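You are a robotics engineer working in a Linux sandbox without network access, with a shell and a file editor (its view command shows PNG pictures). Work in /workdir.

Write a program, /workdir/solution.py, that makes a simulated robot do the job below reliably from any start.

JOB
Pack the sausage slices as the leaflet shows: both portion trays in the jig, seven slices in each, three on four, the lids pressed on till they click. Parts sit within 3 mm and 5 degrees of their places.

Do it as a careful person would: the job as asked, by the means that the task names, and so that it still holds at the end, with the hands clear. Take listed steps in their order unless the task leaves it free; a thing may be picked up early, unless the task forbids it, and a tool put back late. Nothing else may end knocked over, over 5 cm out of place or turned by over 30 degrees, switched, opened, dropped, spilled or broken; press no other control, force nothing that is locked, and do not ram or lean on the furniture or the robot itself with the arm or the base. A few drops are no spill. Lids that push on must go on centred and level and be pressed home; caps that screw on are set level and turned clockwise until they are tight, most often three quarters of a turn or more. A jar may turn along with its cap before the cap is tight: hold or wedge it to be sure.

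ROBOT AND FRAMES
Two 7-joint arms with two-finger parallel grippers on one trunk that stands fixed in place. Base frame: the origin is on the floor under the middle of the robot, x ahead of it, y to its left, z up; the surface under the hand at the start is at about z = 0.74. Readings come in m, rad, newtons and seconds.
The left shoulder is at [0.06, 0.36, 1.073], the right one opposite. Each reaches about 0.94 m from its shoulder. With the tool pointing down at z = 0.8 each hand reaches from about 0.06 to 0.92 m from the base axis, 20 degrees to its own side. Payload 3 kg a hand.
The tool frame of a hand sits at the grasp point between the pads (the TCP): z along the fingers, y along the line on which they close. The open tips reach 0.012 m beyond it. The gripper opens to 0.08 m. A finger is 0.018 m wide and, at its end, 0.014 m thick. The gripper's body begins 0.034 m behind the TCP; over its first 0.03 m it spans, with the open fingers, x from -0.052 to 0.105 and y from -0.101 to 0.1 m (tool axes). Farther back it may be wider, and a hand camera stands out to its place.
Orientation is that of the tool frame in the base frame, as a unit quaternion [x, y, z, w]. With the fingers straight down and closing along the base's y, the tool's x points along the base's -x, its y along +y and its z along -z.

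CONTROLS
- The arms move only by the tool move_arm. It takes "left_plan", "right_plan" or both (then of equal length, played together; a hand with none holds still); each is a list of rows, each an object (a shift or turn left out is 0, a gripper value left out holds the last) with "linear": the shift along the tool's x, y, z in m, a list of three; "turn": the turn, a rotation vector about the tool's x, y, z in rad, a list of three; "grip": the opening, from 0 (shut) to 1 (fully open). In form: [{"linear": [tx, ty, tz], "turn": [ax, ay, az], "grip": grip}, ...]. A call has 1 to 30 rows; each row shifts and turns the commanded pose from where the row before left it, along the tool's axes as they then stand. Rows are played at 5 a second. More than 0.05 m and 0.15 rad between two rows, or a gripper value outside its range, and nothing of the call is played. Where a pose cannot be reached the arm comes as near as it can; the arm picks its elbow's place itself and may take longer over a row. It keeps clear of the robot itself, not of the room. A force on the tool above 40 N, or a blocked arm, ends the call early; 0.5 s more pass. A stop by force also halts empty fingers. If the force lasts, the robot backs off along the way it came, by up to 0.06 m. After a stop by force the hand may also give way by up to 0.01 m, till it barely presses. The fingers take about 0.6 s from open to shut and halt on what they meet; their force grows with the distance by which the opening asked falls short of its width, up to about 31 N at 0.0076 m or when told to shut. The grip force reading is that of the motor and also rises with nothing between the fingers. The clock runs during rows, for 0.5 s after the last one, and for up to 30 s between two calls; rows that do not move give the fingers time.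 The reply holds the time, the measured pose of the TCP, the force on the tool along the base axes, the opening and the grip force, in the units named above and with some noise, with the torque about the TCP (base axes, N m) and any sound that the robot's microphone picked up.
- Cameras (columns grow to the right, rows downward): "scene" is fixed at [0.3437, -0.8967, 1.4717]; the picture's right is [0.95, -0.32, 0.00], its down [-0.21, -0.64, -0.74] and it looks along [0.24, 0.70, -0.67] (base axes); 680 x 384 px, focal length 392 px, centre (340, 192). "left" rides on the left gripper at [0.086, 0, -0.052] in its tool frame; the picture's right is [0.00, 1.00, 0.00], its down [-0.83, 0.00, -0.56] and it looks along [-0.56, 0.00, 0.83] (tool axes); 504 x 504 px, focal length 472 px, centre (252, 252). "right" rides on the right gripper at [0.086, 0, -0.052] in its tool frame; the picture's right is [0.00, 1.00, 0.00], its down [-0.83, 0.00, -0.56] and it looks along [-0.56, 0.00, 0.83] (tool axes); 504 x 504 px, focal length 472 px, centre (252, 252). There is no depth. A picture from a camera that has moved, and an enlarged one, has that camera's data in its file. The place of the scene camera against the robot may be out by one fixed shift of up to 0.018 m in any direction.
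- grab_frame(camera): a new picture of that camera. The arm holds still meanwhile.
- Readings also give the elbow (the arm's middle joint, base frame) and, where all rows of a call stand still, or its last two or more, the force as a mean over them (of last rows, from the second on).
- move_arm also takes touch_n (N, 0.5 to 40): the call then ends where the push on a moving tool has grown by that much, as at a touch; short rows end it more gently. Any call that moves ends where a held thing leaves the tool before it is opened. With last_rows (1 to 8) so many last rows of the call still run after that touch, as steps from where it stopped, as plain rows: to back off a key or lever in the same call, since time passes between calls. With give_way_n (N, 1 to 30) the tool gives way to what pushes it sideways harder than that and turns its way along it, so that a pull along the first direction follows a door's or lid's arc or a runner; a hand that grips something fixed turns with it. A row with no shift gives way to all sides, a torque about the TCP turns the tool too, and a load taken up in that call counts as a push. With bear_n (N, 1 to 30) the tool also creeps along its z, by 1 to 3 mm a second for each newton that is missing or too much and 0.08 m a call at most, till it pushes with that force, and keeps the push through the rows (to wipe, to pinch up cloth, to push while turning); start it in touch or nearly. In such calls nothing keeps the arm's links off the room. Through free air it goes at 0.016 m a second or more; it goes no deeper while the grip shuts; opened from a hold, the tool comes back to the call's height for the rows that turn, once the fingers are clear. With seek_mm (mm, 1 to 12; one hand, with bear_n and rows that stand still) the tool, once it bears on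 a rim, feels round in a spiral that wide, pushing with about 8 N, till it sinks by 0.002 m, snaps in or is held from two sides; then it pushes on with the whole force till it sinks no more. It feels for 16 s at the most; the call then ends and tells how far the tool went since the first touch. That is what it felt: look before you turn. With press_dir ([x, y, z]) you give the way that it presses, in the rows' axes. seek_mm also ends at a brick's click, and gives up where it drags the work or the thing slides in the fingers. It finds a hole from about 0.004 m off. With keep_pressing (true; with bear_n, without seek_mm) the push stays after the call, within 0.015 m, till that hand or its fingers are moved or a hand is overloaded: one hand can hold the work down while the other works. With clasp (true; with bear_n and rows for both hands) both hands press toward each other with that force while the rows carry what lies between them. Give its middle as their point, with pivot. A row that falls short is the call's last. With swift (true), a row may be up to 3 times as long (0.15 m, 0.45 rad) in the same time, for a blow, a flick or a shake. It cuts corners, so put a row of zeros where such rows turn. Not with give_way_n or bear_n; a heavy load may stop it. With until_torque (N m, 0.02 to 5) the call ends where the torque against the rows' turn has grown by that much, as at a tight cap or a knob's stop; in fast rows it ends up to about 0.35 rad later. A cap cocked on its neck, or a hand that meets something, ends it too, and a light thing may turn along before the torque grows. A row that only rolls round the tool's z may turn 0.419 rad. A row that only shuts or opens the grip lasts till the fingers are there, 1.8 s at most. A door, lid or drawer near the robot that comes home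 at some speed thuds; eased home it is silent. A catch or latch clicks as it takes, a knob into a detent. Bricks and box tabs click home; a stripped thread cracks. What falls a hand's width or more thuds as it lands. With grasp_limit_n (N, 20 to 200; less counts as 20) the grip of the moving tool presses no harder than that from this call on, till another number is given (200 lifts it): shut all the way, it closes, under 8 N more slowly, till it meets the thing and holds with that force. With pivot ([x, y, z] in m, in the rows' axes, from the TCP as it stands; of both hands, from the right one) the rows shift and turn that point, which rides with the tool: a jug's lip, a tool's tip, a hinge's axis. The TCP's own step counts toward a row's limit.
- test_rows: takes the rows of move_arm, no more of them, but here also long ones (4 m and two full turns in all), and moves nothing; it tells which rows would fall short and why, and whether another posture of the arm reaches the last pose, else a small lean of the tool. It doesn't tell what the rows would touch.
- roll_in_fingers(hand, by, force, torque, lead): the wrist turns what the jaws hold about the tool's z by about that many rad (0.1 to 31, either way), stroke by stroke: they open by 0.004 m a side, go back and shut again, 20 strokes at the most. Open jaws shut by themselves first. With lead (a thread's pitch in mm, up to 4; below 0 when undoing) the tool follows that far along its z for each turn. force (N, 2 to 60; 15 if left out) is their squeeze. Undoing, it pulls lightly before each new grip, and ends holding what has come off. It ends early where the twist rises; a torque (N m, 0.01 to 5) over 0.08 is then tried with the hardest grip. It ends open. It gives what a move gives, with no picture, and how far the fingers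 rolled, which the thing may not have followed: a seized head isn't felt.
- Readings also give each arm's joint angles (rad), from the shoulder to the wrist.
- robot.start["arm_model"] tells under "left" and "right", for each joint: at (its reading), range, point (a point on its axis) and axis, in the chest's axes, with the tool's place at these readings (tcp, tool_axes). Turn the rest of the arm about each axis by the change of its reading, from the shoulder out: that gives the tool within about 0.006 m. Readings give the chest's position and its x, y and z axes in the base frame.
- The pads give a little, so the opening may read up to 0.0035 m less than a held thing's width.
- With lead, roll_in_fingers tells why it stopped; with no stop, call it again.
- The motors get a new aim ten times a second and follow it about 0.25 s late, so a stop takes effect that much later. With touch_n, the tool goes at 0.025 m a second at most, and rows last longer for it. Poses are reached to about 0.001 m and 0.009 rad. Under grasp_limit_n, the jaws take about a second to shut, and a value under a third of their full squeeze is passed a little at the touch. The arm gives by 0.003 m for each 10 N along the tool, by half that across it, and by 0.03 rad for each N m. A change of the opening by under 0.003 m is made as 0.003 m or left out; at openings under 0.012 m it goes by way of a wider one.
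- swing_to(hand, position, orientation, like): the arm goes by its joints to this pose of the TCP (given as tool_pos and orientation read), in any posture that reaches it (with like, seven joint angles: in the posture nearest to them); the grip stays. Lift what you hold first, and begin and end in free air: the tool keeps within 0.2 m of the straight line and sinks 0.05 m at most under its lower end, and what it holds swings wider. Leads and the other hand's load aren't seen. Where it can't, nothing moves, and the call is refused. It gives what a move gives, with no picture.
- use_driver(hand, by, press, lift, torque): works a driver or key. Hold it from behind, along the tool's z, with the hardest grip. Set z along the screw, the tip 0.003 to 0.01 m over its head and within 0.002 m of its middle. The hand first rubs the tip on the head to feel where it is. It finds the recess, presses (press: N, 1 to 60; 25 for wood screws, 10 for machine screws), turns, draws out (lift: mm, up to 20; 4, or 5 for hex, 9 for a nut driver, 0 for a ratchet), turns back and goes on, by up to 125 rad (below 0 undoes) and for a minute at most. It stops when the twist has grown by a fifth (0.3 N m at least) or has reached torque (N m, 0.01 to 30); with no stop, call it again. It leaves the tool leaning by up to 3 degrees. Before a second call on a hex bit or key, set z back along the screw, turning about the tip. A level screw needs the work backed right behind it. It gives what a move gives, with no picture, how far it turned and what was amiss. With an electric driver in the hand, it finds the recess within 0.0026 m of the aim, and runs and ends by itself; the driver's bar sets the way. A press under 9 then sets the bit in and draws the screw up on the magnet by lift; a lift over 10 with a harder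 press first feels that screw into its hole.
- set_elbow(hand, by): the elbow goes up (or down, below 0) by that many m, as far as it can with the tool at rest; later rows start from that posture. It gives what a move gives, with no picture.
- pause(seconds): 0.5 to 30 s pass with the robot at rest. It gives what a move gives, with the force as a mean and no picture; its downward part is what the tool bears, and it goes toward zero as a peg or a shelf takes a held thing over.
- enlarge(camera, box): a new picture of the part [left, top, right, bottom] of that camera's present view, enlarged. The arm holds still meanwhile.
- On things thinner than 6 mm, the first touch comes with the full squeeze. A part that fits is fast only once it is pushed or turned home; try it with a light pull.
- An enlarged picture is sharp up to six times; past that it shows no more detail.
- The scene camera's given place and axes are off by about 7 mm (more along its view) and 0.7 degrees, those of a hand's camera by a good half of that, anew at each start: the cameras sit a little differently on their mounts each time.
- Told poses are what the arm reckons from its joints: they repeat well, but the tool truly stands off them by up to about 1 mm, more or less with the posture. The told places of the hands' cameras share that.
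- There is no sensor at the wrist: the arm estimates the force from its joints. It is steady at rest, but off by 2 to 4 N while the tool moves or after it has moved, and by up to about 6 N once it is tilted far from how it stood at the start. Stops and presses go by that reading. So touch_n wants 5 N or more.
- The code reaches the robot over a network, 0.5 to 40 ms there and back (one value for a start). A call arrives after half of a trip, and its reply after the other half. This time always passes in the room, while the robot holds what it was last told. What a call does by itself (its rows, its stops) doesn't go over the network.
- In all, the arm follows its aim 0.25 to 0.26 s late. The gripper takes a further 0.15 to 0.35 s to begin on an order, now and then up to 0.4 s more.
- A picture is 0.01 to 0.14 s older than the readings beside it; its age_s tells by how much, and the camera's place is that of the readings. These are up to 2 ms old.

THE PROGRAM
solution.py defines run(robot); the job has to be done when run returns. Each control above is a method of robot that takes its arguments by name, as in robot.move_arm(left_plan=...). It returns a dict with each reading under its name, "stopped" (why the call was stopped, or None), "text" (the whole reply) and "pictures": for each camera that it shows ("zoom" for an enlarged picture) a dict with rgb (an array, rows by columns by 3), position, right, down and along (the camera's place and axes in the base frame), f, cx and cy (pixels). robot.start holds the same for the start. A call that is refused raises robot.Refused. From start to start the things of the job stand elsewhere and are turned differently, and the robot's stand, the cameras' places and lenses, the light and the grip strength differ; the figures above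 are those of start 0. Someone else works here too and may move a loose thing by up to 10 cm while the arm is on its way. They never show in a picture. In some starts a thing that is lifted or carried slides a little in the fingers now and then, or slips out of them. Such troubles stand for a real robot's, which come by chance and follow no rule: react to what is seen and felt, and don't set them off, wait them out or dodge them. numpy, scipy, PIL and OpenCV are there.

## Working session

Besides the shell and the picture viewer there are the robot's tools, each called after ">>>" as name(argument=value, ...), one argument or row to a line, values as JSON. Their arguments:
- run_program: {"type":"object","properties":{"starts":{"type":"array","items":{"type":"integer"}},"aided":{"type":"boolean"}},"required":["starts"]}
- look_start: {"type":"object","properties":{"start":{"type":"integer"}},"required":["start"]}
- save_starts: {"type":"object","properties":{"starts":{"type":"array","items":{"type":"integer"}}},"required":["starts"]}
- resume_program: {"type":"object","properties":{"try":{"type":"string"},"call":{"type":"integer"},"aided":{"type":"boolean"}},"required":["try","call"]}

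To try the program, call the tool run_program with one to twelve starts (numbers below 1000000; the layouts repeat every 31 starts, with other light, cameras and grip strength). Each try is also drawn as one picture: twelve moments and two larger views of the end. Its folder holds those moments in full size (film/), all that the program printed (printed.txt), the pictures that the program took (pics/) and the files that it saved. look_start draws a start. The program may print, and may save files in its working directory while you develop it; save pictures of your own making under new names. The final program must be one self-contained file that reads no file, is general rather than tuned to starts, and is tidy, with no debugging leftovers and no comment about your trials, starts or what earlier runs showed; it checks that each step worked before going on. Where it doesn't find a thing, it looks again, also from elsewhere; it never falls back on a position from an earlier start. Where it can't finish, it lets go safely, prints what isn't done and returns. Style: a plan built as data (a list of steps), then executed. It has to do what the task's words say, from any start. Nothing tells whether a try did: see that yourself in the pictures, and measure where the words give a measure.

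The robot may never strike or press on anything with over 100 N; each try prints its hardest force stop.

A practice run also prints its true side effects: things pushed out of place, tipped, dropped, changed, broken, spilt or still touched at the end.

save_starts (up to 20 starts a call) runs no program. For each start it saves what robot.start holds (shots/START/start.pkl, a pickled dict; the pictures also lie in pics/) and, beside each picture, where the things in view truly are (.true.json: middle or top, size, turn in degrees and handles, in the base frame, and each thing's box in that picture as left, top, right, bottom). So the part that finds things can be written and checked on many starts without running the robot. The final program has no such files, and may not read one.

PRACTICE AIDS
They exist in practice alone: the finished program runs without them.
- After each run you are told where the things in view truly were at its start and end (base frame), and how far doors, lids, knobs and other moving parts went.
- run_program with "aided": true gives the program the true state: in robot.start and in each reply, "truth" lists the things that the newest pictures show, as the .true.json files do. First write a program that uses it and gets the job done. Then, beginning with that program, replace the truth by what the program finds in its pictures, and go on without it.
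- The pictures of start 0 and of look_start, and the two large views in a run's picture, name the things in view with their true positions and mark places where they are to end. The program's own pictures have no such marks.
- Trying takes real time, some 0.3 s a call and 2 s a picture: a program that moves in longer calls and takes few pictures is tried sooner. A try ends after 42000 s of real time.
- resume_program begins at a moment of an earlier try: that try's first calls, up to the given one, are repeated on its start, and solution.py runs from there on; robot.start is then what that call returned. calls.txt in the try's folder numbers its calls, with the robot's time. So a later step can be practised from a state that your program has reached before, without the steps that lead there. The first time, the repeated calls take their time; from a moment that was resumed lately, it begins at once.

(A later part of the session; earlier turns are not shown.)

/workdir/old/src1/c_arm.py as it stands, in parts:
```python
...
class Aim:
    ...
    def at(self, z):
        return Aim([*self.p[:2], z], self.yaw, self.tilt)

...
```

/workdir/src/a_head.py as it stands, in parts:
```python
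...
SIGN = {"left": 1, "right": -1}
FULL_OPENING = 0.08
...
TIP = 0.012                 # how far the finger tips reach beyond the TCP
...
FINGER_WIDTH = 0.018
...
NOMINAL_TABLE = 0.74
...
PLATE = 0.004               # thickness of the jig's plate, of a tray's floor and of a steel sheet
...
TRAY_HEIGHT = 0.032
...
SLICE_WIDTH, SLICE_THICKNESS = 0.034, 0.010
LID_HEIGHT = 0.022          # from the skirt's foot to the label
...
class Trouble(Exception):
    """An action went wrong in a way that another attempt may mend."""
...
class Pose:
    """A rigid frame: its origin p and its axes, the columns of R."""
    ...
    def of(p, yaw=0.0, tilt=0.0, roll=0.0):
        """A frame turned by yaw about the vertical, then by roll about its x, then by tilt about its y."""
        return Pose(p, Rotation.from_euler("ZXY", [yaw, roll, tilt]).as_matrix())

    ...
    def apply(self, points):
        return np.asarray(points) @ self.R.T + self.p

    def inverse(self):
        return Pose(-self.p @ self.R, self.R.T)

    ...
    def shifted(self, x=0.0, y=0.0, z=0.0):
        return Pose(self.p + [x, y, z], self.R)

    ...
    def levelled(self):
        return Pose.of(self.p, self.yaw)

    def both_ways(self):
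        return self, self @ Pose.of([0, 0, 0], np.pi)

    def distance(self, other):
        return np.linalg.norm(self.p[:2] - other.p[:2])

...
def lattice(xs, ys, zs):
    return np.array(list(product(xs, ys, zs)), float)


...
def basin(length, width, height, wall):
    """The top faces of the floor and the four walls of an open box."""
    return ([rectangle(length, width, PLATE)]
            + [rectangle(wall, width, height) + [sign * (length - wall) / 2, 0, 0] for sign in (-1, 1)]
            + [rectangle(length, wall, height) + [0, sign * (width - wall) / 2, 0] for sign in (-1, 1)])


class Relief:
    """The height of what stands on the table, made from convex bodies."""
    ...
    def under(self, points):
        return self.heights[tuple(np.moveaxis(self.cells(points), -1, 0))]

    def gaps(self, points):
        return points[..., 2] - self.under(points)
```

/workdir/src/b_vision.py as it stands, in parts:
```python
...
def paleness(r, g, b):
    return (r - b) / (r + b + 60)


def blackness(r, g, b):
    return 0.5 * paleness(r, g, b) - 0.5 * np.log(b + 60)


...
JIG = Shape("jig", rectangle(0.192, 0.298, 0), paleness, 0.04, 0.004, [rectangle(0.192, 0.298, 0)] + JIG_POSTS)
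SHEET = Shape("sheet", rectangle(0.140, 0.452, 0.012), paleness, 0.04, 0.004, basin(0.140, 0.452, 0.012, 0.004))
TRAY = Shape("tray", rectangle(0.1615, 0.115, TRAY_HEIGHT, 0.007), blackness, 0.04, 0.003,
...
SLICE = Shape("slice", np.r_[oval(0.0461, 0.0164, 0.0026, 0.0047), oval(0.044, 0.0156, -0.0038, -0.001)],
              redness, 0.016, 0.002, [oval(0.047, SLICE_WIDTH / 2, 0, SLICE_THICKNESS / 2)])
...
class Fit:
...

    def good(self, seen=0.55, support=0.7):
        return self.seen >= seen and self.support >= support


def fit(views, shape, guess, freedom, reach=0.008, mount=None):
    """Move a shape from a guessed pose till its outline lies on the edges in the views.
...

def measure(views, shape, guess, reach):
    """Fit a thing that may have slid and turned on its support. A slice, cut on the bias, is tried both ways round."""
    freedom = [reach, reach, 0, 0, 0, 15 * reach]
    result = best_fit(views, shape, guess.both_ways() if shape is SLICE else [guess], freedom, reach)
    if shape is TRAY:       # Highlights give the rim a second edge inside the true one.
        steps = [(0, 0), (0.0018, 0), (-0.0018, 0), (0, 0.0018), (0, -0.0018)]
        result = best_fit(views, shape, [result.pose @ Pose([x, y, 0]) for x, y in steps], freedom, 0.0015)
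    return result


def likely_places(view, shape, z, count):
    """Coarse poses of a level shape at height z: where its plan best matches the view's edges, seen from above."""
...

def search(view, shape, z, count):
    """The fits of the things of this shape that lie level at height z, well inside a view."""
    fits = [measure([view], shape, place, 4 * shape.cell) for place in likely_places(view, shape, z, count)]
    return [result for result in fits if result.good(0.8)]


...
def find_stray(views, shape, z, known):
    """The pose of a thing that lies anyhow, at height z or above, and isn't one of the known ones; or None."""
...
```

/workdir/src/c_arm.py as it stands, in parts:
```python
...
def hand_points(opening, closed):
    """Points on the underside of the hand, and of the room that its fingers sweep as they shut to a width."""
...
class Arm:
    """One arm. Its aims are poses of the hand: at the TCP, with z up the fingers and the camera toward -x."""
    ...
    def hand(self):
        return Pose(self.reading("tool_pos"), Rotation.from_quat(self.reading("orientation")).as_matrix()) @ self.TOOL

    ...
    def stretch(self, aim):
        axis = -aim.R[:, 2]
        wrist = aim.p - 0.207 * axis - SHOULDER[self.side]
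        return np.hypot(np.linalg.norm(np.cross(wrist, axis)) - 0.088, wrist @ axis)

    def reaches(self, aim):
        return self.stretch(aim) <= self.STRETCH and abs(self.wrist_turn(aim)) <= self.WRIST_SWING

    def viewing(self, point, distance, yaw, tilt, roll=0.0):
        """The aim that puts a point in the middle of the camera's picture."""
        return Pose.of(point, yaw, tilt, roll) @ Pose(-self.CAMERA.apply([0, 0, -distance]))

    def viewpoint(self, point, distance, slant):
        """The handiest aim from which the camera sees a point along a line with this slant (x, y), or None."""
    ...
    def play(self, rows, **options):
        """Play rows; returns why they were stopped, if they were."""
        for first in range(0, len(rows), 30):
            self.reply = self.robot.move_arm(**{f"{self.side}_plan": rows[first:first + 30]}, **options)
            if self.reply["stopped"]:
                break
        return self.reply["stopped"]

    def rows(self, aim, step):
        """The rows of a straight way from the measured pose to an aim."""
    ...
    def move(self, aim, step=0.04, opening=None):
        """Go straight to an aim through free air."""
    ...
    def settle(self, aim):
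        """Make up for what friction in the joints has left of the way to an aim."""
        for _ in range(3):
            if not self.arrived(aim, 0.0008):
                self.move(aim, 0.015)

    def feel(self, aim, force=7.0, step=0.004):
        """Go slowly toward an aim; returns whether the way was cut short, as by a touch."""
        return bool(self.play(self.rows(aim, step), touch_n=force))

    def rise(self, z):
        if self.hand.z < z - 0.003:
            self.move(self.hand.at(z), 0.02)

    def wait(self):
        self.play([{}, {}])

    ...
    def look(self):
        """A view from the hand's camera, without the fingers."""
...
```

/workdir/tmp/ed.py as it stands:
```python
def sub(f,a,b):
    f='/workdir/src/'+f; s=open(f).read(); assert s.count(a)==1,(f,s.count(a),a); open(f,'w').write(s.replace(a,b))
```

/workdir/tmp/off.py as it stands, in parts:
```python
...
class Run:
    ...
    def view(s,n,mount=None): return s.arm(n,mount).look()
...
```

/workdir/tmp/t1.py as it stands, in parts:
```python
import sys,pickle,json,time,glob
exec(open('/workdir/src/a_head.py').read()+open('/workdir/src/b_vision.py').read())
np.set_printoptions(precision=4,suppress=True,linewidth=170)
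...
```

```bash
cd /workdir/tmp && python3 - <<'E'
from ed import sub
sub('b_vision.py',"return 0.5 * paleness(r, g, b) - 0.5 * np.log(b + 60)","return (0.3 * r - b) / 150")
sub('b_vision.py',"basin(0.140, 0.452, 0.012, 0.004)","basin(0.140, 0.452, 0.012, 0.005)")
sub('b_vision.py',"def measure(views, shape, guess, reach):","def measure(views, shape, guess, reach, rise=0.0):")
sub('b_vision.py',"freedom = [reach, reach, 0, 0, 0, 15 * reach]","freedom = [reach, reach, rise, 0, 0, 15 * reach]")
sub('b_vision.py','''def search(view, shape, z, count):
    """The fits of the things of this shape that lie level at height z, well inside a view."""
    fits = [measure([view], shape, place, 4 * shape.cell) for place in likely_places(view, shape, z, count)]
    return [result for result in fits if result.good(0.8)]''','''def search(view, shape, z, count, rise=0.0):
    """The fits of the things of this shape that lie level at height z, give or take rise, well inside a view."""
    fits = [measure([view], shape, place, 4 * shape.cell, rise) for place in likely_places(view, shape, z, count)]
    return [result for result in fits if result.good(0.8, 0.7)]''')
sub('b_vision.py',"def good(self, seen=0.55, support=0.7):","def good(self, seen, support):")
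sub('c_arm.py','''        """Go slowly toward an aim; returns whether the way was cut short, as by a touch."""
        return bool(self.play(self.rows(aim, step), touch_n=force))
''','''        """Go slowly toward an aim; returns whether a touch cut the way short."""
        stopped = self.play(self.rows(aim, step), touch_n=force)
        if stopped and "left the tool" in stopped:
            raise Trouble(f"the {self.side} arm was stopped: {stopped}")
        return bool(stopped)

    def lower(self, aim, slack):
        """Come straight down on an aim, ready to stop; a touch may end the way this far above it."""
        self.settle(aim.at(self.hand.z))
        for _ in range(2):
            if not self.feel(aim):
                return self.settle(aim)
            if self.hand.z < aim.z + slack:
                return None
        raise Trouble(f"the {self.side} hand met something on its way down")
''')
E
cat > ../src/d_job.py <<'E'
# ---------------------------------------------------------------- the table and what lies on it

# places: frames on a thing's top whose y is the line on which the fingers close; bite: how far the tips go below
# that top, at best and at the least; squeezes: the openings asked, one after the other, till the thing is held.
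Grip = namedtuple("Grip", "places width bite least_bite openings squeezes")
GRIPS = {
    "tray": Grip([Pose([x, y, TRAY_HEIGHT]) for x in (0, -0.025, 0.025) for y in (-0.0555, 0.0555)],
                 0.003, 0.018, 0.005, (0.028, 0.016), (0.0,)),
    "slice": Grip([Pose([x, 0, SLICE_THICKNESS / 2]) for x in (0, -0.012, 0.012, -0.024, 0.024)],
                  0.030, 0.008, 0.004, (0.046, 0.042, 0.039), (0.0303, 0.027, 0.0237)),
    "lid": Grip([Pose([x, 0, 0]) for x in (0, -0.03, 0.03)], 0.043, 0.010, 0.005, (0.062,), (0.038, 0.0345)),
}
RESTING_HEIGHT = {"tray": 0.0, "slice": PLATE + SLICE_THICKNESS / 2, "lid": LID_HEIGHT}
LOOKOUTS = {
    "right": [(0.58, -0.10), (0.48, -0.28), (0.54, -0.44), (0.54, -0.60), (0.74, -0.54), (0.74, -0.34), (0.76, -0.14)],
    "left": [(0.54, 0.06), (0.48, 0.20), (0.54, 0.34), (0.54, 0.48), (0.74, 0.42), (0.74, 0.23), (0.76, 0.04)],
}
JIG_VIEWS = [(0, 0.55, 0.34), (0, 0.0, 0.33), (45, 0.1, 0.20), (90, 0.5, 0.36), (90, 0.0, 0.30),
             (135, 0.1, 0.20), (180, 0.3, 0.34), (180, 0.0, 0.24), (-45, 0.3, 0.25)]
SLANTS = [(0.0, 0.0), (-0.2, -0.3), (-0.2, 0.3), (0.35, 0.0)]

Grasp = namedtuple("Grasp", "cost arm thing aim opening")
Load = namedtuple("Load", "arm thing hold opening")      # hold: the thing's pose in the hand's frame


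class Thing:
    def __init__(self, shape, pose, astray=False):
        self.shape, self.pose = shape, pose
        self.astray = astray    # whether it may have left that pose
        self.rescues = 0
        self.nudges = 0


class Handler:
    """Knows where things lie, and finds, takes, carries and sets down any of them."""

    def __init__(self, robot):
        self.arms = {side: Arm(robot, side) for side in ("right", "left")}
        self.table = NOMINAL_TABLE
        self.things = []
        self.spots = []         # the places of the slices on the steel sheets
        self.load = None

    def relief(self, without):
        return Relief(self.table, [thing.pose.apply(body) for thing in self.things for body in thing.shape.bodies
                                   if thing is not without and not thing.astray])

    def arms_by_readiness(self):
        return sorted(self.arms.values(), key=lambda arm: arm.parked)

    def park(self, arm):
        if not arm.parked:
            arm.rise(self.table + 0.14)
            arm.move(Pose([0.42, SIGN[arm.side] * 0.48, self.table + 0.29]))
            arm.parked = True

    def travel(self, arm, aim, opening):
        """Bring an empty hand to an aim, over everything on the table and with the other arm out of the way."""
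        for other in self.arms.values():
            if other is not arm:
                self.park(other)
        height = self.table + (0.13 if any(thing.astray for thing in self.things) else 0.075)
        arm.rise(height)
        arm.move(aim.at(max(aim.z, height)), opening=opening)
        if aim.z < height:
            arm.move(aim, 0.02)

    def lookouts(self, arm):
        for x, y in LOOKOUTS[arm.side]:
            self.travel(arm, arm.viewing([x, y, self.table], 0.40, 0.0, 0.45 if x < 0.6 else 0.15), FULL_OPENING)
            yield arm.look()

    def look_at(self, arm, point, distance, slant=(0.0, 0.0)):
        aim = arm.viewpoint(point, distance, slant)
        if aim is None:
            raise Trouble(f"the {arm.side} camera can't be brought over {np.round(point, 3)}")
        self.travel(arm, aim, FULL_OPENING)
        return arm.look()

    def locate(self, thing):
        """Find a thing anew, however it lies: first round where it last was, then ever farther off."""
        shape = thing.shape
        known = [other.pose for other in self.things if other.shape is shape and not other.astray]
        places = [Pose([x, y, 0]) for places in LOOKOUTS.values() for x, y in places]
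        places = [thing.pose] + sorted(places, key=thing.pose.distance)
        for place in places:
            for _ in range(2):
                point = place.at(self.table + 0.015).p
                arm = min(self.arms.values(), key=lambda arm: arm.stretch(Pose(point)) + 0.1 * arm.parked)
                views = [self.look_at(arm, point, 0.26 if shape is SLICE else 0.33, slant) for slant in SLANTS]
                pose = find_stray(views, shape, self.table + RESTING_HEIGHT[shape.name], known)
                if pose is None:
                    break
                if pose.distance(place) < 0.06:
                    thing.pose, thing.astray = pose, False
                    return
                place = pose
        raise Trouble(f"a {shape.name} wasn't found")

    @staticmethod
    def reaching(arm, frame, depth, roll=0.0):
        """The aim with the finger tips this deep under a frame, tilted as little as the reach allows; or None."""
        for tilt in [np.clip(frame.tilt, -0.15, 0.5), *np.arange(0, 0.66, 0.05)]:
            skew = tilt - frame.tilt
            height = TIP * np.cos(skew) + FINGER_WIDTH / 2 * abs(np.sin(skew)) - depth
            aim = Pose.of(frame.apply([0, 0, height]), frame.yaw, tilt, roll)
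            if arm.reaches(aim):
                return aim
        return None

    def grasps(self, thing, arms):
        """The ways to take a thing that are in reach and leave room for the hand."""
        grip, relief = GRIPS[thing.shape.name], self.relief(thing)
        hands = {opening: hand_points(opening, grip.width) for opening in grip.openings}
        frames = [(place, frame) for place in grip.places for frame in (thing.pose @ place).both_ways()]
        for arm, (place, frame) in product(arms, frames):
            for roll in {np.clip(frame.roll, -0.3, 0.3), 0.0} if abs(frame.roll) < 0.75 else ():
                aim = self.reaching(arm, frame, grip.bite + grip.width / 2 * abs(np.sin(frame.roll - roll)), roll)
                if aim is None:
                    continue
                awkward = arm.stretch(aim) + 20 * abs(place.p[0]) + (aim.inverse() @ frame).lean + 0.3 * arm.parked
                for opening, points in hands.items():
                    lift = max(0.0, 0.0015 - relief.gaps(aim.apply(points)).min())
                    if grip.bite - lift >= grip.least_bite:
                        yield Grasp(awkward + 150 * lift - 30 * opening, arm, thing, aim.shifted(z=lift), opening)

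    def hover(self, grasp):
        self.travel(grasp.arm, grasp.aim.shifted(z=0.06 if grasp.thing.shape is SLICE else 0.035), grasp.opening)

    def pinch(self, grasp):
        """Come down from the hover and shut the fingers, no harder than the thing needs."""
        arm, thing = grasp.arm, grasp.thing
        arm.lower(grasp.aim, 0.002)
        for opening in GRIPS[thing.shape.name].squeezes:
            arm.grip(opening)
            arm.wait()
            if arm.holding:
                return
        arm.grip(grasp.opening)
        raise Trouble(f"the {thing.shape.name} isn't between the fingers")

    def take(self, grasp):
        grasp.thing.astray = True
        self.pinch(grasp)
        self.load = Load(grasp.arm, grasp.thing, grasp.arm.hand.inverse() @ grasp.thing.pose, grasp.opening)

    def carry(self, aim):
        """Bring the load over an aim, clear of everything on the table."""
        arm, thing, hold, _ = self.load
        points = np.r_[hold.apply(np.concatenate(thing.shape.bodies)) - [0, 0, SLICE_THICKNESS], [[0, 0, -TIP]]]
        hang = -min((points @ pose.R.T)[:, 2].min() for pose in (arm.hand, aim))
        height = max(self.relief(thing).heights.max(), self.table + PLATE + TRAY_HEIGHT) + 0.012 + hang
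        arm.rise(height)
        arm.move(aim.at(max(height, arm.hand.z)), 0.03)
        if not arm.holding:
            raise Trouble(f"the {thing.shape.name} is no longer in the fingers")

    def measure_load(self):
        """See where the load now is in the fingers; returns its pose in the hand's frame."""
        arm, thing, hold, _ = self.load
        result = fit([arm.look()], thing.shape, arm.hand @ hold, [0.005, 0.001, 0.0002, 0, 0.003, 0.03], 0.006)
        if not result.good(0.2, 0.5):
            raise Trouble(f"the {thing.shape.name} isn't seen where it should be in the fingers")
        self.load = self.load._replace(hold=arm.hand.inverse() @ result.pose)
        return self.load.hold

    def release(self, opening=None):
        arm, thing, hold, wide = self.load
        thing.pose, self.load = arm.hand @ hold, None
        arm.grip(opening or wide)
        return thing

    def set_down(self):
        """Put the load by: a slice on a free spot of a steel sheet, anything else where it was taken."""
        arm, thing, hold, _ = self.load
        aim = thing.pose @ hold.inverse()
        if thing.shape is SLICE:
            aim = min(self.staging(arm, thing, hold), key=lambda option: option[0], default=(0, aim))[1]
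        self.carry(aim)
        arm.lower(aim.shifted(z=0.0005), 0.02)
        self.release()
        spot = min(self.spots, key=thing.pose.distance)
        if thing.shape is SLICE and spot.distance(thing.pose) < 0.01:
            thing.pose, thing.astray = thing.pose.levelled().at(spot.z), False

    def staging(self, arm, thing, hold):
        """The aims that lay a held slice on a free spot, each with how hard it will be to take from there."""
        relief, room = self.relief(thing), lattice(np.linspace(-0.045, 0.045, 19), np.linspace(-0.028, 0.028, 12), [0])
        for spot in self.spots:
            if relief.under(spot.apply(room)).max() < spot.z:
                for goal in spot.both_ways():
                    frame = goal @ Pose.of(-hold.p * [1, 0, 0], -hold.yaw)
                    aim = self.reaching(arm, frame @ Pose.of([0, 0, 0], tilt=0), 0.003)
                    if aim is not None:
                        tilt = max(aim.tilt, -hold.tilt * np.cos(hold.yaw))
                        yield 0, aim
E
echo
```

```text
(no output)
```

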